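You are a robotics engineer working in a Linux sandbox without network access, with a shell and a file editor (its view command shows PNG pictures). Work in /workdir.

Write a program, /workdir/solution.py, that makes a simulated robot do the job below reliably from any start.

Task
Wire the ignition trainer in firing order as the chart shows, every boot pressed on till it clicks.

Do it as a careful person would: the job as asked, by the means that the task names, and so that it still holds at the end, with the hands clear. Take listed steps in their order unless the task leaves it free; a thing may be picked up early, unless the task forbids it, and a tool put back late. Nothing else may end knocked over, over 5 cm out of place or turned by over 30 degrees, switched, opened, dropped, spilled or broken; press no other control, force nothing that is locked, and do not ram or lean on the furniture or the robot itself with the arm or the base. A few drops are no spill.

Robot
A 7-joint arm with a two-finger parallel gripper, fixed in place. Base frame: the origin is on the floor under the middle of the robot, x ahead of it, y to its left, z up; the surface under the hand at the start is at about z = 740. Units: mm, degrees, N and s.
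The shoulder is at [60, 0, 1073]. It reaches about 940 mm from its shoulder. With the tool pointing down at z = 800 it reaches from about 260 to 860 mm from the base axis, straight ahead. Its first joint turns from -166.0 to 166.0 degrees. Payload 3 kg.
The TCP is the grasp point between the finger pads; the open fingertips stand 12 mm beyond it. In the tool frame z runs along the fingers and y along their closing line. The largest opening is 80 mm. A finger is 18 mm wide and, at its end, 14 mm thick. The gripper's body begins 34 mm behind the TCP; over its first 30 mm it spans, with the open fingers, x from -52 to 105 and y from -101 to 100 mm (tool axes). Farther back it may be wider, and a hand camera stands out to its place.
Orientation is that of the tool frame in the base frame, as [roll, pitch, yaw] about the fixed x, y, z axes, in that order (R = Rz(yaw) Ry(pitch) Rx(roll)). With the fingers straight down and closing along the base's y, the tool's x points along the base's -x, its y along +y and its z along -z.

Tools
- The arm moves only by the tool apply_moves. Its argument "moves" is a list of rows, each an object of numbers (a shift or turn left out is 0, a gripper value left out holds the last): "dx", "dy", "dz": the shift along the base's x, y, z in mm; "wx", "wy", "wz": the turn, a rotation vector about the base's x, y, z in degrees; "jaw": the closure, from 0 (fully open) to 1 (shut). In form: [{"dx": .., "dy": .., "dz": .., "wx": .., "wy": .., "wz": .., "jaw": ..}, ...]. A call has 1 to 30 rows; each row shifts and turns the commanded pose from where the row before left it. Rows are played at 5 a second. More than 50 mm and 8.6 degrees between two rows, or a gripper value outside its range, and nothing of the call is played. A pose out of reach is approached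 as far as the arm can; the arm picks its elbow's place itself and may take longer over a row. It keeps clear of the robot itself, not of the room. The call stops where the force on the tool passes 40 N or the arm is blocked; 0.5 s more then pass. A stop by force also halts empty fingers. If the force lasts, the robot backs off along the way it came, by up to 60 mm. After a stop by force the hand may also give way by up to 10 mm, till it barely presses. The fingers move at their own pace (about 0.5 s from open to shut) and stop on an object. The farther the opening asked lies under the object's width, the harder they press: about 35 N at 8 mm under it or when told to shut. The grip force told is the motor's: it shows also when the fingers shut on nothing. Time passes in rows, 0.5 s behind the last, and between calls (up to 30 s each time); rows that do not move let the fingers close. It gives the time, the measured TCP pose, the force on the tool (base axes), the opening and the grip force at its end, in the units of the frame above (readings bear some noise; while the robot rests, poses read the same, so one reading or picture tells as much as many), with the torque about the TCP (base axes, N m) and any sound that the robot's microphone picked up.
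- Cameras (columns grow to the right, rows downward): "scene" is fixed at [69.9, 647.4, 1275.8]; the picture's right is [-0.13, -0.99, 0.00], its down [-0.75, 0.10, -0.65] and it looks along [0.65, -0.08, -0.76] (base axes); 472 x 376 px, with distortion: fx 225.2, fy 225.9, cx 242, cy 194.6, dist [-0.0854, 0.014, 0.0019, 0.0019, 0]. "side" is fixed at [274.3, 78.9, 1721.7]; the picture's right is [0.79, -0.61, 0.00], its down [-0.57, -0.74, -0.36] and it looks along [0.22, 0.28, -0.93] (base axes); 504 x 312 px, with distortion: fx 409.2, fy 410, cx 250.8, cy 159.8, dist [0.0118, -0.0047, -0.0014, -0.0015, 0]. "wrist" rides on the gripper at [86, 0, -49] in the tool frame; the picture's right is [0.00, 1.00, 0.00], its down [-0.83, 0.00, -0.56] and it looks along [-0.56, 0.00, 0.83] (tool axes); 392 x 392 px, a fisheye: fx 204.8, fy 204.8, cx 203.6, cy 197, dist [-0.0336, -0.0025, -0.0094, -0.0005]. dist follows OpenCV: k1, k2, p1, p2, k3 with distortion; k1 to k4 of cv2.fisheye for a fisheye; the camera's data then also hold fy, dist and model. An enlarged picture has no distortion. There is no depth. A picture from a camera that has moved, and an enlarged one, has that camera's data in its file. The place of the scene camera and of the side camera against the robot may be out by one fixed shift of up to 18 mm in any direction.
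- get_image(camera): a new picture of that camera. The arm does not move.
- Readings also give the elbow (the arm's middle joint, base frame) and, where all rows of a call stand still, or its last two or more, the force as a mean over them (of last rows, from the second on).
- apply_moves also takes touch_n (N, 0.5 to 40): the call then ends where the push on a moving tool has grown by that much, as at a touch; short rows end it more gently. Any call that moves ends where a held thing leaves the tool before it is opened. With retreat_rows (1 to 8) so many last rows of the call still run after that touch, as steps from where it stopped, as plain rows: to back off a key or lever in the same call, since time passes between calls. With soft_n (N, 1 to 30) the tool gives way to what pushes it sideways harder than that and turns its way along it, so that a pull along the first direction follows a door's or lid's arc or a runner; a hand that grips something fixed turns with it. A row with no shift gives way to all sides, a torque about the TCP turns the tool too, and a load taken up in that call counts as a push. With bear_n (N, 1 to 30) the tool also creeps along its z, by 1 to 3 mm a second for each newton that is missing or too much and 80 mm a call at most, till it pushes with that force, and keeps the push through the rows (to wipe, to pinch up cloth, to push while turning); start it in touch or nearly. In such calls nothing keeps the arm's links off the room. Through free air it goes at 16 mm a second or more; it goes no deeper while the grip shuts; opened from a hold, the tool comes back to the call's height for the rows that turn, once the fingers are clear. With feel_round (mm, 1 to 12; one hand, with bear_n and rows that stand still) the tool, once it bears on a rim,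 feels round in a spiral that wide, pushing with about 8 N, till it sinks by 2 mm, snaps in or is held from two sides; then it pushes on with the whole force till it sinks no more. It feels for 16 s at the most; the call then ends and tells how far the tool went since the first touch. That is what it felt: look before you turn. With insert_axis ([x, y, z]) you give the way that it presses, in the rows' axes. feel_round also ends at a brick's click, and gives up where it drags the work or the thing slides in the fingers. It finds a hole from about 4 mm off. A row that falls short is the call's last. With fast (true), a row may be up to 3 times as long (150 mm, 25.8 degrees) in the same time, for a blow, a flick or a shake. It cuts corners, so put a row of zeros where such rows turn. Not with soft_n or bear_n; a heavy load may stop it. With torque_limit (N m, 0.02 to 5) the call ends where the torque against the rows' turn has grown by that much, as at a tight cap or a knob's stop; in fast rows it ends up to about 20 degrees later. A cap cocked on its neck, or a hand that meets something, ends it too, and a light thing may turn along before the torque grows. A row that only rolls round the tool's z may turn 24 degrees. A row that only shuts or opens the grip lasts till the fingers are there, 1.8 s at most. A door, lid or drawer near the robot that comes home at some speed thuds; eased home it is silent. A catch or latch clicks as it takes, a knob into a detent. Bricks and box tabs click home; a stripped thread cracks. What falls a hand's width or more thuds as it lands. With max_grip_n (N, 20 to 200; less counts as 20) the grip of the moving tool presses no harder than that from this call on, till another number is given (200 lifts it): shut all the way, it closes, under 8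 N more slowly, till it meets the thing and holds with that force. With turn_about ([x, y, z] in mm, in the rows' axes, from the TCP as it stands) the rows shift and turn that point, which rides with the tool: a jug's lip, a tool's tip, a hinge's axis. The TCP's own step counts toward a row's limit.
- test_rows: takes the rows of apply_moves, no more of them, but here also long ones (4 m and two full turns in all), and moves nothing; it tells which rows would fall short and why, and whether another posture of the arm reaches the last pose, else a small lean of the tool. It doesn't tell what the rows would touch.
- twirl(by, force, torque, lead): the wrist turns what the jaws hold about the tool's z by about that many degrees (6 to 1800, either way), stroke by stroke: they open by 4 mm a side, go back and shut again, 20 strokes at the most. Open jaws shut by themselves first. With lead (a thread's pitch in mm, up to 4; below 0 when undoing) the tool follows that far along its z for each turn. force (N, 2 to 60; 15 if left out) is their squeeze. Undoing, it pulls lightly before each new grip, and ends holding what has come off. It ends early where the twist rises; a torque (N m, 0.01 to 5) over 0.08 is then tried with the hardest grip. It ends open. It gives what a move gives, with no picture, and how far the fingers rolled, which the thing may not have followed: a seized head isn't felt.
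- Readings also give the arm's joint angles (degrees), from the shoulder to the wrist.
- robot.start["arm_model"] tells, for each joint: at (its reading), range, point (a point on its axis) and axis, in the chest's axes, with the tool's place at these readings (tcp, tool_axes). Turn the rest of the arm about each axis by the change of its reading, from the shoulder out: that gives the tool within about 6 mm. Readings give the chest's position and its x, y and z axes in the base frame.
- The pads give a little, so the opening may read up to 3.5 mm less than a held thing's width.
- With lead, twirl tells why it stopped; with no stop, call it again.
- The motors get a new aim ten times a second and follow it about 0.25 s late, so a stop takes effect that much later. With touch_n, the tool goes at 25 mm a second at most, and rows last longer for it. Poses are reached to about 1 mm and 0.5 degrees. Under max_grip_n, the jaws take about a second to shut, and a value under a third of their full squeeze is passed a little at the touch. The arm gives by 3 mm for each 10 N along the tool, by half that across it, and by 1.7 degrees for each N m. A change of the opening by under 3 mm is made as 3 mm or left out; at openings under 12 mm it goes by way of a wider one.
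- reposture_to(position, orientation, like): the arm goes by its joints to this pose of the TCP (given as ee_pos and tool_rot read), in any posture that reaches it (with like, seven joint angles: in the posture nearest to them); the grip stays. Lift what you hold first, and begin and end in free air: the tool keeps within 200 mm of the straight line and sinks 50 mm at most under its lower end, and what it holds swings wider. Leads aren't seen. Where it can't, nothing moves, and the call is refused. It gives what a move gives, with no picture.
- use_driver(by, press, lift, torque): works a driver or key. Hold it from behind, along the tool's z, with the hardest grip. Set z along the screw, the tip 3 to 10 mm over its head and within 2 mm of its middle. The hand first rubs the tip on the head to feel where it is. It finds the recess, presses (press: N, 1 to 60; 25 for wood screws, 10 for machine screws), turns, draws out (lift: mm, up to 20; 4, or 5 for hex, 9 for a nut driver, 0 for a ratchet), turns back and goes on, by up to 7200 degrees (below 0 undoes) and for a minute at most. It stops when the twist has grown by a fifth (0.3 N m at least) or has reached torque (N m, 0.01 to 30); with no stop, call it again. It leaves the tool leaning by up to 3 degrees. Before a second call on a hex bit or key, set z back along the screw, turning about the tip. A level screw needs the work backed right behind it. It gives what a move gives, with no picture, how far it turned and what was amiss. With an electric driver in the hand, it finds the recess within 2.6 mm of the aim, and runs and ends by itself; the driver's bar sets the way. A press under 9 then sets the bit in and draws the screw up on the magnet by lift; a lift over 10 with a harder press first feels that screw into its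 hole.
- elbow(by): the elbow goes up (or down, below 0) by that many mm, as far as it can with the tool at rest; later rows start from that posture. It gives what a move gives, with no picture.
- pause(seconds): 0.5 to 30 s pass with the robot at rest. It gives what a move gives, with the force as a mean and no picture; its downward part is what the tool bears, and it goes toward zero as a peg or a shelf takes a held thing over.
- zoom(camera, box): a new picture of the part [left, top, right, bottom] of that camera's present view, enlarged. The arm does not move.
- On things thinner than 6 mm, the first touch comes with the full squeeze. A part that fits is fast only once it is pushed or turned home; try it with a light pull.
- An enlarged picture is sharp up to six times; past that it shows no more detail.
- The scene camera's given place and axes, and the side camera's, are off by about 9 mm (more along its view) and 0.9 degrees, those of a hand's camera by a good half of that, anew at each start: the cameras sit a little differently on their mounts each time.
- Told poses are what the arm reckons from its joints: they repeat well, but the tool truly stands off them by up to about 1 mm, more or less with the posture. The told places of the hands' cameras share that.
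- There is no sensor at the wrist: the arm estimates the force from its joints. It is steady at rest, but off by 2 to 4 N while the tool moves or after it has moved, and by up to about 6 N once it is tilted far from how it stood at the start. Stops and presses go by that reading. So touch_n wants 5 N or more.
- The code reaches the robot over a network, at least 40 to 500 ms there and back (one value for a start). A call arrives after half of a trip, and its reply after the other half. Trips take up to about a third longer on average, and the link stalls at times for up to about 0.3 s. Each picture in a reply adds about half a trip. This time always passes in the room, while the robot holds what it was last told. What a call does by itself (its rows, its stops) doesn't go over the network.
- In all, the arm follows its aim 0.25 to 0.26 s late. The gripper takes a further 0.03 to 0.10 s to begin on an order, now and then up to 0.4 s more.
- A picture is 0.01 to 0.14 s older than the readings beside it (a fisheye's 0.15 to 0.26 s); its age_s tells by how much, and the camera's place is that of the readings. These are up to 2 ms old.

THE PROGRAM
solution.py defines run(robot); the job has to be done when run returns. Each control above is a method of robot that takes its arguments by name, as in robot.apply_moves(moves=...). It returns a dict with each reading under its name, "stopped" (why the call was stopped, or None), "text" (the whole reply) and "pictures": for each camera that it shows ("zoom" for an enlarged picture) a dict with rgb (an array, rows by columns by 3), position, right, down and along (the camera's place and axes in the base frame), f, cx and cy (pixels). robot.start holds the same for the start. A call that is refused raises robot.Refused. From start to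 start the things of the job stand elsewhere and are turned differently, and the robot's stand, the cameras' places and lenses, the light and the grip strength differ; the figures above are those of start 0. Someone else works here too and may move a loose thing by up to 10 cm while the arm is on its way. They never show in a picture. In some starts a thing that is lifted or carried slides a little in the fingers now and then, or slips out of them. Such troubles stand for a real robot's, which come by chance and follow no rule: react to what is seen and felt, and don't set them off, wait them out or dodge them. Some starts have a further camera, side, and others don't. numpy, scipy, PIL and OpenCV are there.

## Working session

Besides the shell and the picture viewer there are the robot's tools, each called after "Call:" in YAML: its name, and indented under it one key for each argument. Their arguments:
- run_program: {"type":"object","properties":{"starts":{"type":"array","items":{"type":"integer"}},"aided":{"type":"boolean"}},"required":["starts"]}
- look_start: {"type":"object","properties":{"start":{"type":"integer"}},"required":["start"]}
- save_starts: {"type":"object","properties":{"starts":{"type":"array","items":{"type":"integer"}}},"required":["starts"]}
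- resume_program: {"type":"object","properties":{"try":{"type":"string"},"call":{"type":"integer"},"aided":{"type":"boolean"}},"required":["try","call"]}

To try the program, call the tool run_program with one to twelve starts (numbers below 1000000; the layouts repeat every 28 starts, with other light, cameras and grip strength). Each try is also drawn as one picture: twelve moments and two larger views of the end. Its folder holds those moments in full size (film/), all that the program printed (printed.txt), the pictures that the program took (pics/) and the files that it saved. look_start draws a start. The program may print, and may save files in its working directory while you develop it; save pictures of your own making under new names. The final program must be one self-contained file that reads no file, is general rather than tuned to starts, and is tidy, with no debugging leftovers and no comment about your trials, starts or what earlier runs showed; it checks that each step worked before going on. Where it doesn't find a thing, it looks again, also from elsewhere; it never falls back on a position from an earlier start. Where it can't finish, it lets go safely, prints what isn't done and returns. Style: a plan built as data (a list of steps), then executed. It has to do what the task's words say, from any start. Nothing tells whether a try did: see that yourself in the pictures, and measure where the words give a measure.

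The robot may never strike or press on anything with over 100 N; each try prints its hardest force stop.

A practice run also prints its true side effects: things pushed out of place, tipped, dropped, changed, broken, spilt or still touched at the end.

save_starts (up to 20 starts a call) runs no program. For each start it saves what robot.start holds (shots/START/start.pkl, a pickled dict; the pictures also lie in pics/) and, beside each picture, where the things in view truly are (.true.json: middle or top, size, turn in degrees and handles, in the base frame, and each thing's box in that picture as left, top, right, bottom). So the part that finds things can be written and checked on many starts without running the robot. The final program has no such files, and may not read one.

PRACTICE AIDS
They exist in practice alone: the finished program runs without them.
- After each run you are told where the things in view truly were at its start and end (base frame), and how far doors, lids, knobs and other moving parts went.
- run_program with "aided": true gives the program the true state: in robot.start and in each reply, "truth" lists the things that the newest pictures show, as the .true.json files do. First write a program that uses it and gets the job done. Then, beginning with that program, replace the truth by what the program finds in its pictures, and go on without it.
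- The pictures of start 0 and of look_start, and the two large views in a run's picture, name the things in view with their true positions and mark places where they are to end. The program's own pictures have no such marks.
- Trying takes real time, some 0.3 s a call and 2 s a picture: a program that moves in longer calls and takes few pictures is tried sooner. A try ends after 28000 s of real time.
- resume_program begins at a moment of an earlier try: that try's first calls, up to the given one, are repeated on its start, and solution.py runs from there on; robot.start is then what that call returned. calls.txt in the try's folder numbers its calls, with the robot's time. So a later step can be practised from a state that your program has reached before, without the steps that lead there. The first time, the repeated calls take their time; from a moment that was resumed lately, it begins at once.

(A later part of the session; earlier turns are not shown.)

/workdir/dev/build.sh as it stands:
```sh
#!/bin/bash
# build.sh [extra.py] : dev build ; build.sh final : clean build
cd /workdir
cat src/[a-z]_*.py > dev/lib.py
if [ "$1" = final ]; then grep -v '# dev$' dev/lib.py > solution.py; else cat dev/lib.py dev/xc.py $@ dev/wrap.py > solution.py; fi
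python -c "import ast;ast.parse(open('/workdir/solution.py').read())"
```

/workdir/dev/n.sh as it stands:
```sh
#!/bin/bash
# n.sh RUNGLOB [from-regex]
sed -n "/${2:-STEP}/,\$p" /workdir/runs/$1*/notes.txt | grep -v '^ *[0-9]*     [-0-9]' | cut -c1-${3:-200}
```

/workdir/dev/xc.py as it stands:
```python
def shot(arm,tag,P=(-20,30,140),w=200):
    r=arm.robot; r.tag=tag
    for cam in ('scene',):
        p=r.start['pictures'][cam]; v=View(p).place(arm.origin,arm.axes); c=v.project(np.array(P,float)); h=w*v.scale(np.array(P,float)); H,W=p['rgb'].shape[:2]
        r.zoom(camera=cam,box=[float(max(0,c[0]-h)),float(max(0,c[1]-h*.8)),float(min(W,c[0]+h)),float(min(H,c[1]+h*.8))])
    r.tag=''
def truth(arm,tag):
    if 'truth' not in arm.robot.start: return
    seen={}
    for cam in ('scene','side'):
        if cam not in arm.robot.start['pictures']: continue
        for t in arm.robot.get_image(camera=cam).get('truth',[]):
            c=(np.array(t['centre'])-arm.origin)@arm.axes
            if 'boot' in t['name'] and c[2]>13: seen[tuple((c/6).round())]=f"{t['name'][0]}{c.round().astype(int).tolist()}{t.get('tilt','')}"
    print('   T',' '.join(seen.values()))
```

```bash
cd /workdir; cat src/d_trainer.py src/e_boots.py src/e_cable.py src/f_room.py
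```

```text
# ---------------------------------------------------------------- finding the trainer

def spot_green(views):
    """The middle of the largest green patch on the table, in the views' frame."""
    xs, ys = np.arange(-100, 950, 10.0), np.arange(-900, 900, 10.0)
    points = grid(xs, ys, [6.0])
    green = sum(view.sample(is_green(view.rgb), points) for view in views)
    green = cv2.GaussianBlur((green * (norm(points) < 950)).reshape(len(xs), -1), (0, 0), 8)
    return points[green.argmax()] if green.max() > 0.08 else None


def fit_board(view, near):
    """Match the green board, the red cap and the plug block: (x, y, yaw) and the fit's merit."""
    flat = grid(np.arange(-195, 160, 10.0), np.arange(-70, 165, 10.0), [6.0])
    x, y = flat[:, 0], flat[:, 1]
    on_board = (abs(x + 20) < 160) & (abs(y - 45) < 100)
    on_cap, on_block = np.hypot(x, y) < 45, (abs(x + 20) < 140) & (abs(y - 115) < 27)
    points = flat + np.outer(66 * on_cap + 42 * on_block, UP)
    green_weight = np.where(on_board & ~on_cap & ~on_block, 1, -1)
    green, red = is_green(view.rgb), is_reddish(view.rgb)

    def score(poses):
        placed = points @ turn(np.outer(-poses[:, 2], UP)) + (poses * [1, 1, 0])[:, None]
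        total = view.sample(green, placed) @ green_weight + 2 * view.sample(red, placed) @ on_cap
        return total / len(points)

    shifts = np.arange(-100, 101, 20.0)
    poses = grid(near[0] + shifts, near[1] + shifts, np.arange(0, 360, 15.0))
    return climb(score, poses[score(poses).argmax()], [12, 12, 8])


def find_board(arm):
    """Set the arm's frame roughly on the trainer, and the camera's white on the plug block."""
    scene = arm.robot.start["pictures"]["scene"]["rgb"].shape
    for bearing in (None, 45, 0, 90, -45):
        if bearing is not None:
            arm.go(heading(bearing) * 400 + 330 * UP, tool_axes(bearing + 180))
        picture = arm.robot.zoom(camera="scene", box=[0, 0, scene[1], scene[0]])["pictures"]["zoom"]
        below = arm.view(arm.pos + arm.rot @ (CAMERA_AT + 300 * CAMERA_AXES[:, 2]), 450)
        near = spot_green([View(picture).place(arm.origin, arm.axes), below])
        if near is None:
            continue
        rot = tool_axes(azimuth_of(near) + 180, -15)
        arm.go(arm.aim(near, 380, rot), rot)
        view = arm.view(near, 250)
        (x, y, yaw), merit = fit_board(view, near)
        print("board", near, x, y, yaw, merit)  # dev
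        if merit > 0.15:
            arm.origin, arm.axes = arm.origin + [x, y, 0], turn(UP * yaw)
            block = grid([-95, -85, -25, -15, 45, 55], [105, 115, 125], [48.0])
            view.place(arm.origin, arm.axes)
            arm.gain = 120 / np.median(view.sample(view.rgb, block, 120), 0)
            return
    raise Trouble("the trainer was not found")


def brass_tops(view):
    """The towers' brass tops in a picture, as (tower index, pixel) pairs."""
    rgb = cv2.GaussianBlur(view.rgb, (0, 0), 1)
    r, g, b = np.moveaxis(rgb, 2, 0)
    brass = (g > 0.62 * r) & (g < 0.95 * r) & (b < 0.58 * g) & (r > 50)
    count, labels, stats, middles = cv2.connectedComponentsWithStats(brass.astype(np.uint8))
    radius = 3.5 * view.f / norm(view.at - TOWERS[-1])
    spots = []
    for label in range(1, count):
        if 0.8 < stats[label, cv2.CC_STAT_AREA] / radius ** 2 < 5:
            blob = (labels == label).astype(np.uint8)
            rim = cv2.dilate(blob, np.ones((9, 9))) > cv2.dilate(blob, np.ones((5, 5)))
            if np.median(g[rim]) < 0.75 * g[blob > 0].mean():
                spots.append(middles[label])
    if len(spots) < 4:
        return []
    offsets = np.array(spots)[None] - view.project(TOWERS)[:, None]
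    misses = norm(offsets[None] - offsets.reshape(-1, 1, 1, 2))
    miss = misses[np.minimum(misses.min(2), 2 * radius).sum(1).argmin()]
    pairs = [(i, spots[row.argmin()]) for i, row in enumerate(miss) if row.min() < 2 * radius]
    return pairs if len(pairs) >= 4 else []


def adjust(arm, sightings):
    """Fit the camera's error on the hand and the trainer's pose to the towers as seen."""
    origin, axes = arm.origin, arm.axes

    def misses(x):
        frame = origin + x[6:9], axes @ turn(UP * x[9])
        errors = [view.place(*frame, x[:6]).project(TOWERS[i]) - pixel for view, i, pixel in sightings]
        return np.r_[np.ravel(errors), x[:3] / 5, x[3:6] / 0.6, x[8] / 1.5]

    fit = least_squares(misses, np.zeros(10), loss="soft_l1")
    arm.mount, arm.origin, arm.axes = fit.x[:6], origin + fit.x[6:9], axes @ turn(UP * fit.x[9])
    return np.sqrt(np.mean(fit.fun[:-7] ** 2))


def calibrate(arm):
    """Look at the towers from several sides; set the exact frame and the camera's place."""
    sightings, cap = [], 98 * UP
    for azimuth, lean, camera in ((180, 0, (-110, 0, 165)), (270, -34, (-90, 0, 190)),
                                  (270, -34, (90, 0, 190)), (360, 0, (110, 0, 165)),
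                                  (325, 40, (85, -60, 140)), (395, 35, (80, 55, 150))):
        rot = tool_axes(azimuth, lean)
        arm.go(cap + camera - rot @ CAMERA_AT, rot)
        view = arm.view(cap, 58)
        sightings += [(view, i, pixel) for i, pixel in brass_tops(view)]
    if len(sightings) < 16:
        raise Trouble("the towers were not found")
    error = adjust(arm, sightings)
    print("calibrated", len(sightings), error, arm.mount.round(2), arm.origin.round(1), azimuth_of(arm.axes[:, 0]))  # dev
    if error > 3:
        raise Trouble("the towers' sightings disagree")


def find_chart(arm):
    """The middle of the chart's front edge and its turn: (x, y, yaw)."""
    arm.go(np.array([0, 20, 330.0]), tool_axes(270))
    view = arm.view(np.array([0, 280, 60.0]), 400)
    least, most = view.rgb.min(2), view.rgb.max(2)
    white = cv2.blur(((least > 85) & (least > 0.83 * most)).astype(np.float32), (3, 3))
    across, back = grid(np.arange(-245, 250, 10.0), np.arange(-35, 40, 10.0)).T
    points = np.c_[across, back, CHART_SLOPE * np.maximum(back, 0)]
    weight = np.where((abs(across) < CHART_WIDTH / 2) & (back > 0), 1, -1)

    def score(poses):
        placed = points @ turn(np.outer(-poses[:, 2], UP)) + (poses * [1, 1, 0])[:, None]
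        return view.sample(white, placed) @ weight / np.sum(weight > 0)

    poses = grid(np.arange(-200, 201, 20.0), np.arange(190, 400, 15.0), np.arange(-40, 41, 8.0))
    pose, merit = climb(score, poses[score(poses).argmax()], [15, 10, 6])
    print("chart", pose.round(), merit)  # dev
    return pose if merit > 0.3 else None


# ---------------------------------------------------------------- finding boots

LENGTH = {"short": 36.0, "long": 60.0}
RADIUS = {"short": 10.5, "long": 9.0}
TAPER, TAIL_RADIUS, CABLE_RADIUS = 11.8, 4.9, 3.5
GLARE = 0.4     # pixels by which a bright background eats into a dark outline


class Boot(namedtuple("Boot", "kind colour tail axis merit")):
    """A boot: `tail` is where its cable leaves it, `axis` points to its mouth."""

    @property
    def mouth(self):
        return self.tail + LENGTH[self.kind] * self.axis

    @property
    def middle(self):
        return (self.tail + self.mouth) / 2

    @property
    def lying(self):
        return abs(self.axis[2]) < 0.25 and self.middle[2] < RADIUS[self.kind] + 4


def outline(kind, tails, axes, eye, sheen=0.1):
    """Points on the outlines of boots as seen from `eye`, and the outward directions there.

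    The flanks lie `sheen` inside the true ones, since rubber shines at a grazing angle.
    """
    length, radius = LENGTH[kind], RADIUS[kind]
    tails, axes = tails[:, None], axes[:, None]
    side = unit(np.cross(axes, tails - eye))
    away = np.cross(side, axes)
    gap = np.maximum(dot(tails - eye, away), 2 * radius)[..., None]

    stations = np.tile(np.r_[2, 6, 10, 14, np.linspace(23, length - 2, 5)], 2)[:, None]
    signs = np.repeat([1, -1], 9)[:, None]
    radii = np.interp(stations, [0, TAPER], [TAIL_RADIUS, radius]) - sheen
    slope = (stations < TAPER) * (radius - TAIL_RADIUS) / TAPER
    centres = tails + stations * axes
    sine = np.clip((slope * dot(centres - eye, axes)[..., None] - radii) / gap, -1, 1)
    radial = signs * np.sqrt(1 - sine ** 2) * side + sine * away
    flanks = centres + radii * radial, unit(radial - slope * axes)

    def rim(centre, out, size, arc, far):
        ray, arc = unit(centre - eye), np.radians(arc)[:, None]
        along = dot(ray, out)[..., None]
        return (centre + size * (np.cos(arc) * side + far * np.sin(arc) * away),
                unit(-far * along * np.cos(arc) * side + np.sin(arc) * unit(out - along * ray)))

    mouths = tails + length * axes
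    mouth_shows, tail_shows = dot(eye - mouths, axes)[..., None] > 0, dot(tails - eye, axes)[..., None] > 0
    mouth = rim(mouths, axes, radius, np.linspace(35, 145, 7), np.where(mouth_shows, 1, -1))
    tail = rim(tails, -axes, np.where(tail_shows, CABLE_RADIUS, TAIL_RADIUS), np.linspace(60, 120, 4), -1)
    return [np.concatenate(parts, 1) for parts in zip(flanks, mouth, tail)]


def boot_score(views, boot):
    """A function that rates poses (middles, axes) of a boot by its dark shape and its cable."""
    length, blur = LENGTH[boot.kind], 3.0
    layers = [cv2.GaussianBlur(view.rubber, (0, 0), 0.6 * blur * view.scale(boot.middle)) for view in views]

    def score(middles, axes):
        tails, total = middles - axes * length / 2, 0
        stub = tails[:, None] - np.array([[3], [7], [11]]) * axes[:, None]
        core = tails[:, None] + np.linspace(8, length - 4, 5)[:, None] * axes[:, None]
        for view, layer in zip(views, layers):
            points, outward = outline(boot.kind, tails, axes, view.at)
            inner, outer = (view.sample(layer, points + way * outward, np.nan) for way in (-blur, blur))
            total = total + (0.6 * np.nan_to_num(inner - outer).mean(1)
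                             + 0.2 * view.sample(layer, core).mean(1)
                             + 0.2 * view.sample(view.cable[boot.colour], stub).mean(1))
        rim = RADIUS[boot.kind] * np.sqrt(1 - np.minimum(axes[:, 2] ** 2, 1))
        lowest = tails[:, 2] + np.minimum(TAPER * axes[:, 2], length * axes[:, 2]) - rim
        return total / len(views) + 0.02 * np.minimum(lowest + 2, 0)

    return score


def edge_score(view, boot):
    """A function that rates poses of a boot by the edges along its outline and its cable's."""
    pixel = 1 / view.scale(boot.middle)

    def strength(points, outward, filling):
        inner, outer = (view.sample(view.smooth, points + way * pixel * outward, np.nan) for way in (-1, 1))
        inside, outside = (view.sample(filling, points + way * pixel * outward) for way in (-3, 3))
        step = norm(inner - outer)
        return np.nan_to_num(step / (step + 20) * (0.2 + 0.8 * inside) * (1 - 0.5 * outside)).mean(1)

    def score(middles, axes):
        tails = middles - axes * LENGTH[boot.kind] / 2
        sides = unit(np.cross(axes, tails - view.at))[:, None] * np.repeat([[1], [-1]], 3, 0)
        flanks = tails[:, None] - np.tile([[2], [5], [8]], (2, 1)) * axes[:, None] + CABLE_RADIUS * sides
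        return (0.8 * strength(*outline(boot.kind, tails, axes, view.at), view.rubber)
                + 0.2 * strength(flanks, sides, view.cable[boot.colour]))

    return score


def nudged(boot, changes):
    """Middles and axes of a boot after changes of (shift, two tilts in radians)."""
    across = np.linalg.svd(boot.axis[None])[2][1:]
    return boot.middle + changes[:, :3], unit(boot.axis + changes[:, 3:] @ across)


def changed(boot, change, merit):
    (middle,), (axis,) = nudged(boot, change[None])
    return boot._replace(tail=middle - axis * LENGTH[boot.kind] / 2, axis=axis, merit=merit)


def match_shape(views, boot):
    """Move a boot onto the dark shape near it."""
    score = boot_score(views, boot)
    return changed(boot, *climb(lambda x: score(*nudged(boot, x)), np.zeros(5), [4, 4, 4, 0.25, 0.25]))


def edges_near(view, boot, reach):
    """For each outline point the best edge within `reach`: its pixel, normal and strength."""
    (points,), (outward,) = outline(boot.kind, boot.tail[None], boot.axis[None], view.at)
    pixel = 1 / view.scale(boot.middle)
    offsets = np.linspace(-1, 1, 41) * max(reach, 1.5 * pixel)

    def along(image, extra):
        return view.sample(image, points[:, None] + (offsets[:, None] + extra) * outward[:, None], np.nan)

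    step = norm(along(view.smooth, pixel) - along(view.smooth, -pixel))
    sides = (0.2 + 0.8 * along(view.rubber, -3 * pixel)) * (1 - 0.5 * along(view.rubber, 3 * pixel))
    strength = np.nan_to_num(step / (step + 20) * sides)
    found = points + offsets[strength.argmax(1), None] * outward
    return view.project(found), unit(view.project(found + outward) - view.project(found)), strength.max(1)


def match_edges(views, boot, leeway=(10, 0.5), reaches=(3.5, 2.5, 1.5, 1.0, 0.6)):
    """Lay a boot's outline on the edges in the pictures; `leeway` is for its place and tilt."""
    x, length = np.zeros(6), LENGTH[boot.kind]
    for reach in reaches:
        edges = [edges_near(view, changed(boot, x[:5], 0), reach) for view in views]

        def misses(x):
            middles, axes = nudged(boot, x[None, :5])
            errors = [x / np.repeat([*leeway, 0.3], (3, 2, 1))]
            for view, (pixels, normals, strengths) in zip(views, edges):
                points = outline(boot.kind, middles - axes * length / 2, axes, view.at, 0.1 + x[5])[0][0]
                errors.append(1.5 * strengths * (dot(view.project(points) - pixels, normals) - GLARE))
            return np.concatenate(errors)

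        x = least_squares(misses, x, loss="soft_l1", x_scale=[1, 1, 1, 0.05, 0.05, 0.3], max_nfev=12).x
    return changed(boot, x[:5], np.mean([strengths for _, _, strengths in edges]))


def find_boots(views, room, places, colour):
    """The boots on `colour` cables that the pictures show at any of these places."""
    depth, seen = np.zeros(len(places)), np.zeros(len(places))
    for view in views:
        inside = cv2.distanceTransform((view.rubber > 0.4).astype(np.uint8), cv2.DIST_L2, 3)
        depth += np.minimum(view.sample(inside, places) / view.scale(places), 6) / 6
        seen += view.sees(places)
    depth = depth / np.maximum(seen, 2)
    places, depth = places[depth > 0.55], depth[depth > 0.55]
    free = room.clearance(places) > 3
    places, depth = places[free], depth[free]

    turns = np.arange(150)
    rise = (2 * turns + 1) / 150 - 1
    sphere = heading(137.5 * turns) * np.sqrt(1 - rise ** 2)[:, None] + np.outer(rise, UP)
    axes = np.tile(sphere, (5, 1))
    offsets = axes * np.repeat([-18, -9, 0, 9, 18], len(sphere))[:, None]
    boots = []
    for _ in range(14):
        if not len(places):
            break
        seed = places[depth.argmax()]
        showing, fits = [view for view in views if view.sees(seed)], []
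        for kind in LENGTH:
            best = boot_score(showing, Boot(kind, colour, seed, UP, 0))(seed + offsets, axes).argmax()
            tail = seed + offsets[best] - axes[best] * LENGTH[kind] / 2
            fits.append(match_edges(showing, match_shape(showing, Boot(kind, colour, tail, axes[best], 0))))
        boot = max(fits, key=lambda fit: fit.merit)
        keep = norm(places - seed) > 16
        cable = np.mean([view.sample(view.cable[colour], boot.tail - np.outer([4, 8], boot.axis))
                         for view in showing])
        if boot.merit > 0.25 and cable > 0.3 and room.clearance(np.array([boot.tail, boot.middle])).min() > 0:
            keep &= off_segment(places, boot.tail, boot.mouth) > 16
            boots.append(boot)
        places, depth = places[keep], depth[keep]
    boots.sort(key=lambda boot: -boot.merit)
    return [boot for i, boot in enumerate(boots)
            if all(off_segment(boot.middle, other.tail, other.mouth) > 12 for other in boots[:i])]


# ---------------------------------------------------------------- following cables

LEAD_LENGTH = 348.0     # a red lead's cable, from tail to tail
STRIDE = 4.0            # a traced cable is a row of points this far apart


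def cable_layer(view, colour, near):
    """How much each pixel looks like the middle of a cable about as far away as `near`."""
    r, g, b = np.moveaxis(view.smooth, 2, 0)
    excess = r - np.maximum(g, b) if colour == "red" else b - np.maximum(r, g)
    radius = CABLE_RADIUS * view.scale(near)
    disc = cv2.getStructuringElement(cv2.MORPH_ELLIPSE, (2 * int(2.2 * radius) + 1,) * 2)
    narrow = cv2.morphologyEx(excess, cv2.MORPH_TOPHAT, disc) / np.maximum(excess, 20)
    return cv2.GaussianBlur(view.cable[colour] * ramp(narrow, 0.05, 0.35), (0, 0), 0.6 * radius)


def trace(views, boot, length=LEAD_LENGTH, width=400):
    """Follow the cable out of a boot by beam search: points along it, and how well each shows."""
    layers = [cable_layer(view, boot.colour, boot.tail) for view in views]
    ring = np.vstack([[0, 0, 0], 0.08 * heading(np.arange(0, 360, 60)), 0.19 * heading(np.arange(0, 360, 40))])

    def showing(points):
        return np.mean([view.sample(layer, points, 0.4) for view, layer in zip(views, layers)], 0)

    starts = boot.tail + grid(*[[-1.5, 0, 1.5]] * 3)
    paths, ways, totals = starts[:, None], np.tile(-boot.axis, (len(starts), 1)), np.zeros(len(starts))
    for _ in range(round(length / STRIDE)):
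        first = unit(np.cross(ways, [0.43, 0.76, 0.49]))[:, None]
        second = np.cross(ways[:, None], first)
        ways = unit(ways[:, None] + ring[:, :1] * first + ring[:, 1:2] * second)
        points = paths[:, -1:] + STRIDE * ways
        totals = (totals[:, None] + showing(points) - 4 * dot(ring, ring) - (points[..., 2] < 1)).ravel()
        points, ways = points.reshape(-1, 3), ways.reshape(-1, 3)
        order = np.argsort(-totals)
        cells = np.round(np.c_[points, 8 * ways][order]).astype(np.int64) @ 1009 ** np.arange(6)
        keep = order[np.sort(np.unique(cells, return_index=True)[1])[:width]]
        paths = np.concatenate([paths[keep // len(ring)], points[keep, None]], 1)
        ways, totals = ways[keep], totals[keep]
    return paths[0], showing(paths[0])


def clutter(views, cable):
    """Points around the start of a cable at which all pictures show some other cable."""
    steps = np.arange(-150, 151, 5.0)
    points = cable[0] + grid(steps, steps, steps)
    points = points[points[:, 2] > 1]
    for view in views:
        layer = np.maximum(*(cable_layer(view, colour, cable[0]) for colour in view.cable))
        cv2.polylines(layer, [view.project(cable).astype(np.int32)], False, 0, int(12 * view.scale(cable[0])))
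        points = points[view.sample(layer, points) > 0.45]
    return points


# ---------------------------------------------------------------- room for the hand

# The hand and its shut fingers, as boxes in the tool's frame.
HAND = np.array([[(-18, 18), (-100, 100), (-60, -35)], [(-23, 23), (-100, 100), (-105, -75)],
                 [(-52, -28), (-13, 13), (-84, -46)], [(79, 103), (-15, 15), (-70, -39)],
                 [(30, 75), (-8, 8), (-92, -72)], [(-42, 42), (-42, 42), (-240, -115)]], float)
FINGERS = np.array([[(-9, 9), (-13, 13), (-12, 12)], [(-10, 10), (-24, 24), (-30, -23)]], float)


def skin(boxes, pitch):
    """Points over the faces of boxes."""
    faces = []
    for box in boxes:
        points = grid(*[np.linspace(low, high, int((high - low) / pitch) + 2) for low, high in box])
        faces.append(points[np.any((points == box[:, 0]) | (points == box[:, 1]), 1)])
    return np.vstack(faces)


def fingers(opening):
    return FINGERS + np.outer([0, 1, 0], [-opening / 2, opening / 2])


@lru_cache
def finger_skin(opening):
    return skin(fingers(opening), 9)


HAND_SKIN = skin(HAND, 14)

# Upright cylinders (x, y, radius, top) and boxes (x, y, half length, half depth, top).
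CYLINDERS = ([(0, 0, 53, 72), (-125, 10, 30, 84), (-125, 10, 11, 120)]
             + [(x, y, 9, z) for x, y, z in TOWERS]
             + [(x, y, r, z) for name, (x, y, _) in POSTS.items() if "plug" in name
                for r, z in ((12, 68), (6, 95))])
BOXES = [(0, 0, 2000, 2000, 0), (-20, 45, 160, 100, 6), (-20, 115, 140, 27, 48), (65, 0, 13, 20, 55)]


class Room:
    """The things on the table: the trainer, the chart and the seated boots."""

    def __init__(self, chart):
        self.chart, self.seated = chart, {}

    def clearance(self, points):
        x, y, z = np.moveaxis(points, -1, 0)
        boots = [(*boot.tail[:2], 11, boot.tail[2] + 5) for boot in self.seated.values()]
        gaps = [np.maximum(np.hypot(x - a, y - b) - r, z - top) for a, b, r, top in CYLINDERS + boots]
        gaps += [np.max([abs(x - a) - long, abs(y - b) - deep, z - top], 0)
                 for a, b, long, deep, top in BOXES]
        if self.chart is not None:
            across, back, _ = np.moveaxis((points - self.chart * [1, 1, 0]) @ turn(UP * self.chart[2]), -1, 0)
            front = (z - CHART_SLOPE * back) / np.hypot(1, CHART_SLOPE)
            gaps.append(np.max([abs(across) - CHART_WIDTH / 2, front, z - CHART_HEIGHT], 0) - 6)
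        return np.min(gaps, 0)

    def hand_gap(self, places, rot, parts=HAND_SKIN):
        """The least clearance of the hand with the TCP at any of these places."""
        return self.clearance(np.reshape(places, (-1, 1, 3)) + parts @ rot.T).min()


def cable_gap(cable, places, rot, boxes):
    """The clearance between a cable (bar two stray points) and parts of the hand at these places."""
    local = (cable[:, None] - np.reshape(places, (-1, 3))) @ rot
    gaps = np.max(abs(local[:, :, None] - boxes.mean(2)) - np.ptp(boxes, axis=2) / 2, 3).min((1, 2))
    return np.sort(np.r_[gaps, 100, 100, 100])[2] - CABLE_RADIUS
```

```bash
cd /workdir; dev/build.sh; cat dev/show.py dev/calls.py
```

```text
from mont import *
import sys,re,glob
def logs(run):
    return [(d.split('/')[-1],pickle.load(open(d+'/log.pkl','rb'))) for r in run.split(',') for d in sorted(glob.glob(f'/workdir/runs/{r}*'))]
def pics(run,pat='.'):
    return [(f'{n[:3]}.{i} {t}',r['pictures']['zoom']['rgb']) for n,L in logs(run) for i,(c,k,r,t) in enumerate(L) if c=='zoom' and re.search(pat,f'{i} {t} {k["camera"]}')]
if __name__=='__main__':
    run=sys.argv[1]; pat=sys.argv[2] if len(sys.argv)>2 else '.'; cols=int(sys.argv[3]) if len(sys.argv)>3 else 4; w=int(sys.argv[4]) if len(sys.argv)>4 else 400
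    P=pics(run,pat); print(len(P))
    if len(sys.argv)>5: P=eval('P['+sys.argv[5]+']')
    save('/workdir/view/a.png',mont([p[1] for p in P],cols,w,w,[p[0] for p in P]))
from replay import *
n,L=logs(sys.argv[1])[0]; arm=setup(L)
for i in range(int(sys.argv[2]),min(len(L),int(sys.argv[3]))):
    c,k,r,t=L[i]
    if 'ee_pos' not in r or c=='pause': continue
    arm.reply=r; l,a=split_turn(arm.rot)
    print(i,c[:5],len(k.get('moves',[])),arm.pos.round(),'az',round(a%360),'lean',l[:2].round(),arm.joints.round(),arm.force.round(),arm.opening,r['stopped'] or '',r.get('heard') or '')
    if len(sys.argv)>4: print('     ',r['text'][:int(sys.argv[4])].replace('\n',' | '))
```

Call:
run_program:
  starts: [0]

```text
start 0: the program ran to its end; ended at 746 s after 503 calls; force stops 0; side effects: none; picture: runs/034_start0/film.png
truly, at the start (base frame, mm): plug lead middle [172.0, 555.0, 745.0]; long boot middle [251.0, 469.0, 749.0], turned 66.0 degrees; short boot middle [281.0, 548.0, 751.0], turned -151.0 degrees; plug lead middle [622.0, 78.0, 745.0]; long boot middle [514.0, 123.0, 749.0], turned -157.0 degrees; short boot middle [578.0, 178.0, 751.0], turned 53.0 degrees; plug lead middle [257.0, 671.0, 745.0]; long boot middle [345.0, 593.0, 749.0], turned 72.0 degrees; short boot middle [366.0, 675.0, 751.0], turned -145.0 degrees; plug lead middle [736.0, 163.0, 745.0]; long boot middle [623.0, 195.0, 749.0], turned -150.0 degrees; short boot middle [680.0, 257.0, 751.0], turned 60.0 degrees; coil lead middle [349.0, 378.0, 804.0]; short boot middle [415.0, 250.0, 751.0], turned -144.0 degrees
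truly, at the end (base frame, mm): plug lead middle [475.0, 404.0, 941.0]; long boot middle [507.0, 485.0, 840.0], turned 154.0 degrees; short boot middle [465.0, 330.0, 842.0], turned 171.0 degrees; plug lead middle [505.0, 418.0, 946.0]; long boot middle [556.0, 436.0, 840.0], turned -166.0 degrees; short boot middle [466.0, 403.0, 844.0], turned 136.0 degrees; plug lead middle [447.0, 443.0, 941.0]; long boot middle [457.0, 534.0, 839.0], turned 166.0 degrees; short boot middle [428.0, 367.0, 843.0], turned 177.0 degrees; plug lead middle [546.0, 377.0, 945.0]; long boot middle [605.0, 387.0, 840.0], turned -165.0 degrees; short boot middle [502.0, 366.0, 843.0], turned 120.0 degrees; coil lead middle [405.0, 379.0, 921.0]; short boot middle [466.0, 366.0, 855.0], turned 158.0 degrees; chart middle [703.0, 590.0, 873.0], turned -47.0 degrees
cpu ; 35 ; last ; [' 444 STEP tower 4'] ;  504 !! left []
```

View /workdir/runs/034_start0/film.png

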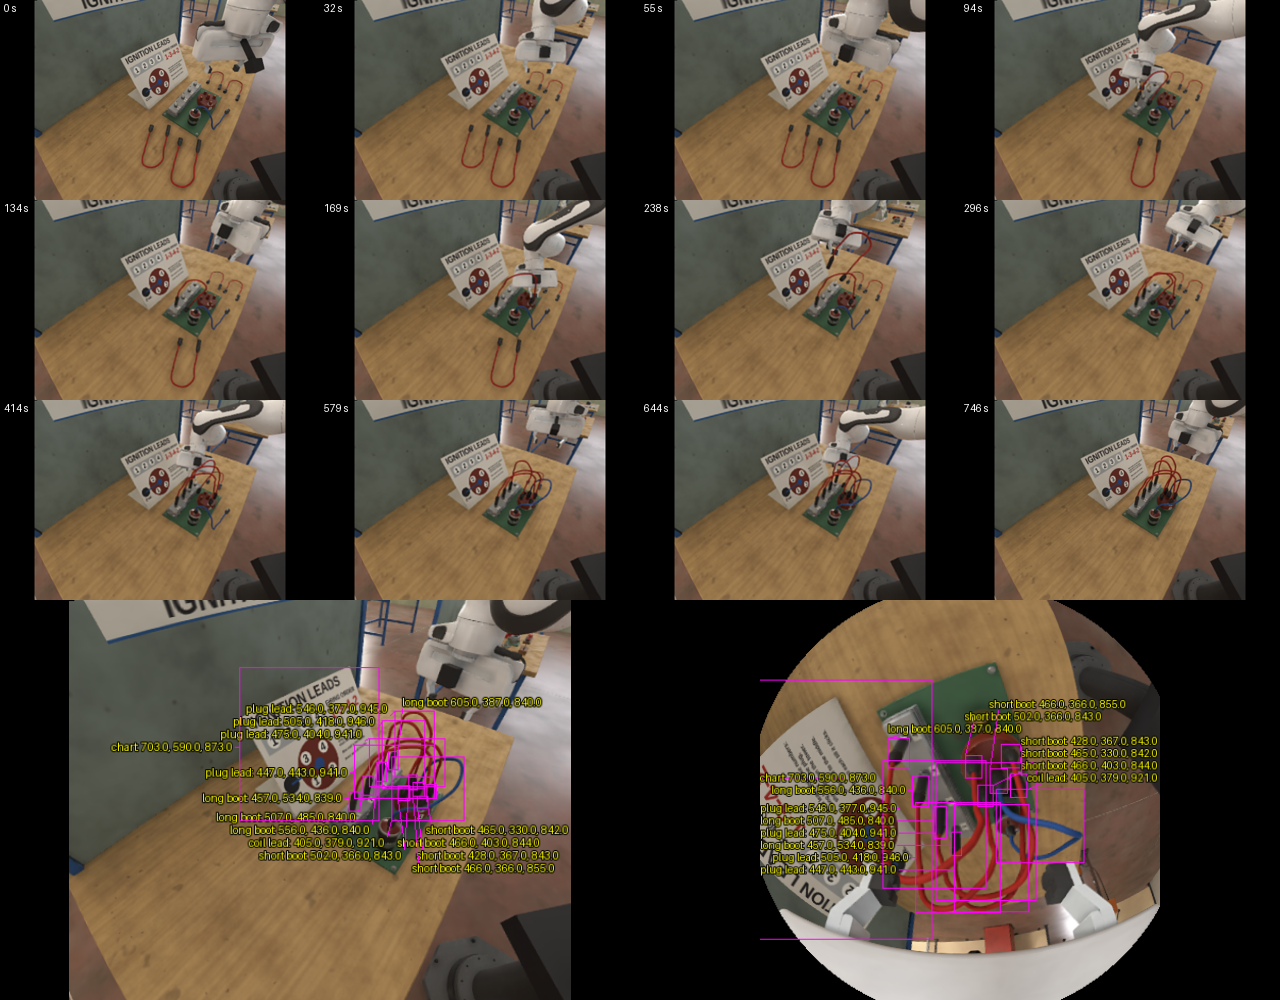

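```bash
cd /workdir; dev/n.sh 034 STEP 150
```

```text
  29 STEP plug 1
  31   reposture [ 54.  10.  33. 107.  -6.  66.  89.] [ 85.   8.  -0. 107.  -0.  65.  85.]
  43   seen short [-289.  148.   10.] [0.91 0.4  0.06] 0.71
  43   seen long [-246.   76.    8.] [0.91 0.41 0.03] 0.7
  43   seen long [-224.  -79.    8.] [0.95 0.32 0.03] 0.69
  43   seen short [-259.   -2.   10.] [0.95 0.32 0.02] 0.67
  43   cable [[-275.0, 62.0, 7.0], [-289.0, 55.0, 6.0], [-304.0, 49.0, 4.0], [-318.0, 42.0, 3.0], [-333.0, 35.0, 2.0]]
  43   grasp [-289.   55.   16.] side [0. 0. 1.] y [ 0.43 -0.9   0.  ] 16.0 45 24 (11, 16, 20, 5, 225) 19
  48   close [-245.    75.8    9.5] [ 0.9   0.43 -0.03] 0.61
  50   pinched 5.7 [-0.3  0.4 -0.2] [ 0.3 -1.9  2.1]
  51   azimuth 395
  59   held [ 8.4 -0.  18.1] [0.82 0.02 0.57] 0.65 [-122.2  116.5  242.7] 13
  62   held [ 8.5 -0.4 17.5] [ 0.81 -0.03  0.59] 0.71 [-127.4  116.   114.7] 16
  65   held [ 8.5 -0.1 17.5] [ 0.81 -0.03  0.59] 0.68 [-125.1  114.9  103.9] 16
  83 STEP tower 1
  89   reposture [  61.   14.  -25.  101.   19.   70. -106.] [  37.   12.    1.  102.   13.   68. -102.]
  97   arch [-91.  54.  57.] 301 0.92 [0.8 0.8 0.8 0.9 0.9 0.8] [-92.  54.  53.] [-0.09  0.39 -0.91] 0.45
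  97   grasp [-67.  27. 146.] side [ 0.96  0.25 -0.11] y [ 0.17 -0.87 -0.47] 96.0 45 24 (10, 23, 27, 18, 114) 94
 102   pinched 5.7 [-0.2 -0.3 -0.1] [ 2.5 -1.1  3.1]
 103   azimuth 390
 107   held [ 63.  -10.1  75.6] [ 0.77 -0.13  0.63] 0.58 [-37.2 -15.1 124.4] 10
 110   held [ 63.8 -10.8  73.2] [ 0.77 -0.16  0.62] 0.67 [-25.8 -23.5 118. ] 2
 113   held [ 63.7 -10.9  73.4] [ 0.77 -0.16  0.62] 0.65 [-26.5 -26.2 105.5] 2
 122   held [ 9.9 -0.9 11.8] [ 0.78 -0.11  0.61] 0.51 [-26.7 -28.1  93.3] 2
 135 STEP plug 2
 148   seen long [-225.  -79.    8.] [0.95 0.32 0.02] 0.67
 148   seen short [-259.   -2.   10.] [0.95 0.31 0.05] 0.66
 148   seen long [-137.   86.   34.] [-0.86  0.1  -0.51] 0.42
 148   cable [[-253.0, -89.0, 9.0], [-268.0, -94.0, 8.0], [-283.0, -99.0, 5.0], [-298.0, -103.0, 4.0], [-313.0, -108.0, 3.0]]
 148   grasp [-268.  -94.   16.] side [0. 0. 1.] y [ 0.32 -0.95  0.  ] 16.0 45 24 (11, 15, 40, 10, 128) 13
 153   close [-224.   -79.3    9.2] [ 0.95  0.32 -0.01] 0.59
 155   pinched 5.4 [-0.2  0.1  0.7] [ 1.  -1.9  0.6]
 156   azimuth 395
 164   held [ 6.4 -0.5 16.7] [0.81 0.01 0.58] 0.62 [-52.9 116.5 244.9] 12
 167   held [ 7.1 -0.2 16.8] [ 0.8  -0.03  0.6 ] 0.69 [-56.8 116.1 115.6] 15
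 170   held [ 6.7 -0.2 17.1] [ 0.81 -0.03  0.58] 0.68 [-54.4 115.2 103.6] 15
 188 STEP tower 2
 194   reposture [  53.   16.  -24.   98.   19.   72. -112.] [  31.   14.    1.   98.   12.   71. -107.]
 202   arch [-32.  51.  59.] 292 0.92 [0.9 0.9 0.8 0.8 0.8 0.7] [-30.  52.  58.] [-0.07  0.35 -0.93] 0.35
 202   grasp [-14.  22. 140.] side [ 0.99  0.05 -0.11] y [ 0.03 -0.98 -0.19] 88.0 45 29 (10, 5, 14, 13, 141) 89
 207   pinched 6.0 [-0.5 -0.5 -0.7] [ 2.7 -1.8  1.4]
 208   azimuth 385
 212   held [56.2 -2.5 69.8] [ 0.77 -0.05  0.64] 0.52 [ 18.9 -25.  125.8] 6
 215   held [56.4 -2.6 70.4] [ 0.79 -0.06  0.62] 0.52 [ 26.6 -25.4 115.9] 2
 218   held [56.5 -2.6 70.3] [ 0.78 -0.06  0.62] 0.54 [ 26.1 -26.4 106.1] 2
 227   held [12.  -0.5 10.4] [ 0.78 -0.03  0.62] 0.59 [ 27.  -26.1  92.5] 2
 240 STEP plug 3
 247   reposture [ 49. -19. -28. 135.  -9.  62.  10.] [ 19. -16.   0. 135.   0.  61.   2.]
 255   seen short [229.  75.  10.] [-0.99 -0.13  0.04] 0.7
 255   seen long [ 206. -138.    9.] [-1.   -0.02  0.03] 0.7
 255   seen short [212. -54.  10.] [-1.   -0.    0.04] 0.68
 255   seen long [233. -10.   8.] [-0.99 -0.14  0.01] 0.67
 255   cable [[238.0, -138.0, 6.0], [254.0, -137.0, 6.0], [270.0, -137.0, 5.0], [286.0, -138.0, 3.0], [302.0, -139.0, 2.0]]
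 255   grasp [ 254. -137.   16.] side [0. 0. 1.] y [0.19 0.98 0.  ] 16.0 45 29 (11, 14, 11, -4, 157) 29
 260   close [ 206.4 -138.2    9.6] [-1.   -0.02 -0.01] 0.69
 262   pinched 5.7 [0.2 0.2 0.2] [ 0.1 -1.9  3.7]
 263   azimuth 395
 272   held [ 7.1 -0.2 16.8] [ 0.71 -0.01  0.71] 0.66 [  8.3 112.9 244.8] 13
 275   held [ 7.9 -0.3 16.2] [ 0.69 -0.02  0.73] 0.57 [ 13.8 115.3 114.3] 13
 278   held [ 7.4 -0.1 16.6] [ 0.7  -0.01  0.72] 0.55 [ 15.8 115.  103.3] 13
 296 STEP tower 3
 309   arch [66. 69. 58.] 319 0.94 [0.9 0.9 0.9 0.9 0.9 0.8] [68. 69. 62.] [-0.32  0.15 -0.93] 0.4
 309   grasp [72. 65. 77.] side [ 0.96  0.23 -0.17] y [ 0.17 -0.94 -0.3 ] 20.0 45 24 (5, 1, 34, 47, 140) 46
 314   pinched 5.4 [-0.2  0.2  0.3] [ 2.  -1.5  1.8]
 315   azimuth 358
 319   held [ 3.5 -0.2 22.1] [0.68 0.01 0.74] 0.63 [-40.5  26.5 129.3] 2
 322   held [ 3.4 -0.5 21.6] [0.67 0.01 0.74] 0.61 [-26.8  26.1 117.1] 1
 325   held [ 3.6 -0.  21.6] [0.66 0.   0.75] 0.63 [-26.1  25.8 105.6] 1
 338 STEP middle tower
 340   reposture [ 17. -36.  42. 142.  25.  67.  72.] [ 64. -26.  -0. 144.   0.  62.  92.]
 345   reposture [ 66. -59. -18. 162. -16.  76.  23.] [ 45. -57.   0. 163.  -0.  74.   8.]
 350   reposture [ 53. -37. -31. 147. -19.  67. -67.] [ 18. -31.  -0. 148.   0.  64. -84.]
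 354   seen short [  46. -118.   10.] [ 0.99 -0.13  0.05] 0.66
 354   cable [[27.0, -115.0, 11.0], [11.0, -114.0, 9.0], [-5.0, -112.0, 7.0], [-21.0, -111.0, 5.0], [-37.0, -110.0, 4.0]]
 354   grasp [   7. -113.   16.] side [0. 0. 1.] y [ 0.51 -0.86 -0.  ] 20.0 45 40 (11, 32, 36, 14, 56) 48
 356   reposture [ 20. -32.  29. 154. -41.  39. -88.] [ 51. -27.   1. 152. -57.  50. -77.]
 360   close [  46.3 -118.1   10.9] [ 0.99 -0.11  0.02] 0.67
 362   pinched 5.4 [ 0.  -0.7 -0. ] [ 0.5 -1.3  3.1]
 363   azimuth 378
 368   held [11.5 -0.1 19.3] [0.85 0.02 0.53] 0.62 [ 64.3  20.4 137.2] 13
 371   held [11.3 -0.5 19.7] [ 0.84 -0.01  0.54] 0.65 [ -1.3   1.6 129.1] 2
 374   held [11.3 -0.2 19.4] [ 0.83 -0.01  0.56] 0.58 [ -0.2  -0.5 117.5] 3
 388 STEP plug 4
 395   reposture [ 50. -19. -29. 135. -10.  62.  10.] [ 19. -17.   0. 135.   0.  61.   2.]
 403   seen short [229.  75.   9.] [-0.99 -0.14  0.04] 0.7
 403   seen long [233.  -9.   8.] [-0.99 -0.14  0.02] 0.66
 403   cable [[264.0, -5.0, 8.0], [280.0, -3.0, 7.0], [295.0, -1.0, 5.0], [311.0, -1.0, 3.0], [327.0, 1.0, 2.0]]
 403   grasp [280.  -3.  16.] side [0. 0. 1.] y [-0.12  0.99  0.  ] 16.0 45 24 (11, 16, 12, -5, 79) 25
 408   close [232.7  -9.5   9.4] [-0.99 -0.14 -0.02] 0.66
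 410   pinched 5.7 [ 0.3 -0.5 -0.3] [ 0.8 -1.3  2.5]
 411   azimuth 395
 419   held [ 6.8 -0.4 17.2] [ 0.72 -0.01  0.69] 0.68 [ 79.  112.3 245. ] 13
 422   held [ 8.4  0.  15.3] [ 0.68 -0.01  0.73] 0.5 [ 83.8 114.  114.8] 14
 425   held [ 8.7 -0.5 14.8] [ 0.67 -0.01  0.74] 0.53 [ 85.1 115.8 103.6] 14
 444 STEP tower 4
 457   arch [138.  71.  58.] 321 0.93 [0.9 0.9 0.9 0.9 0.9 0.8] [137.  71.  58.] [-0.31  0.22 -0.92] 0.41
 457   grasp [143.  68.  73.] side [ 0.91  0.39 -0.12] y [ 0.37 -0.92 -0.13] 16.0 45 29 (9, 6, 88, 82, 148) 22
 462   pinched 5.7 [-0.2  0.2 -1. ] [ 3.1 -0.9  1.3]
 463   azimuth 342
 467   held [ 7.9 -0.4 13.8] [0.66 0.01 0.75] 0.62 [ 21.4  28.  126.8] 3
 470   held [ 7.9 -0.3 14.1] [0.66 0.01 0.75] 0.55 [ 24.9  26.4 117.7] 1
 473   held [ 8.1 -0.3 13.9] [0.65 0.01 0.76] 0.55 [ 26.4  25.6 104.9] 1
 488   reposture [ 17.   3.  38. 114.  -8.  62.  84.] [ 55.   3.  -0. 114.  -5.  62.  83.]
 504   inspect plug 1 [ 0.5 -2.  -0.6] 3 0.57
 504   inspect tower 1 [-0.5  0.4 -0.3] 4 0.35
 504   inspect plug 2 [ 0.1 -1.9 -0.3] 2 0.53
 504   inspect tower 2 [-0.7  0.4 -1. ] 4 0.32
 504   inspect plug 3 [-0.7 -1.4 -0.3] 2 0.48
 504   inspect tower 3 [0.4 0.2 1.2] 3 0.38
 504   inspect middle tower [0.4 0.5 0.3] 3 0.46
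 504   inspect plug 4 [-1.1 -1.5 -0.6] 2 0.59
 504   inspect tower 4 [ 0.4  0.4 -0.1] 1 0.34
 504 !! left []
```

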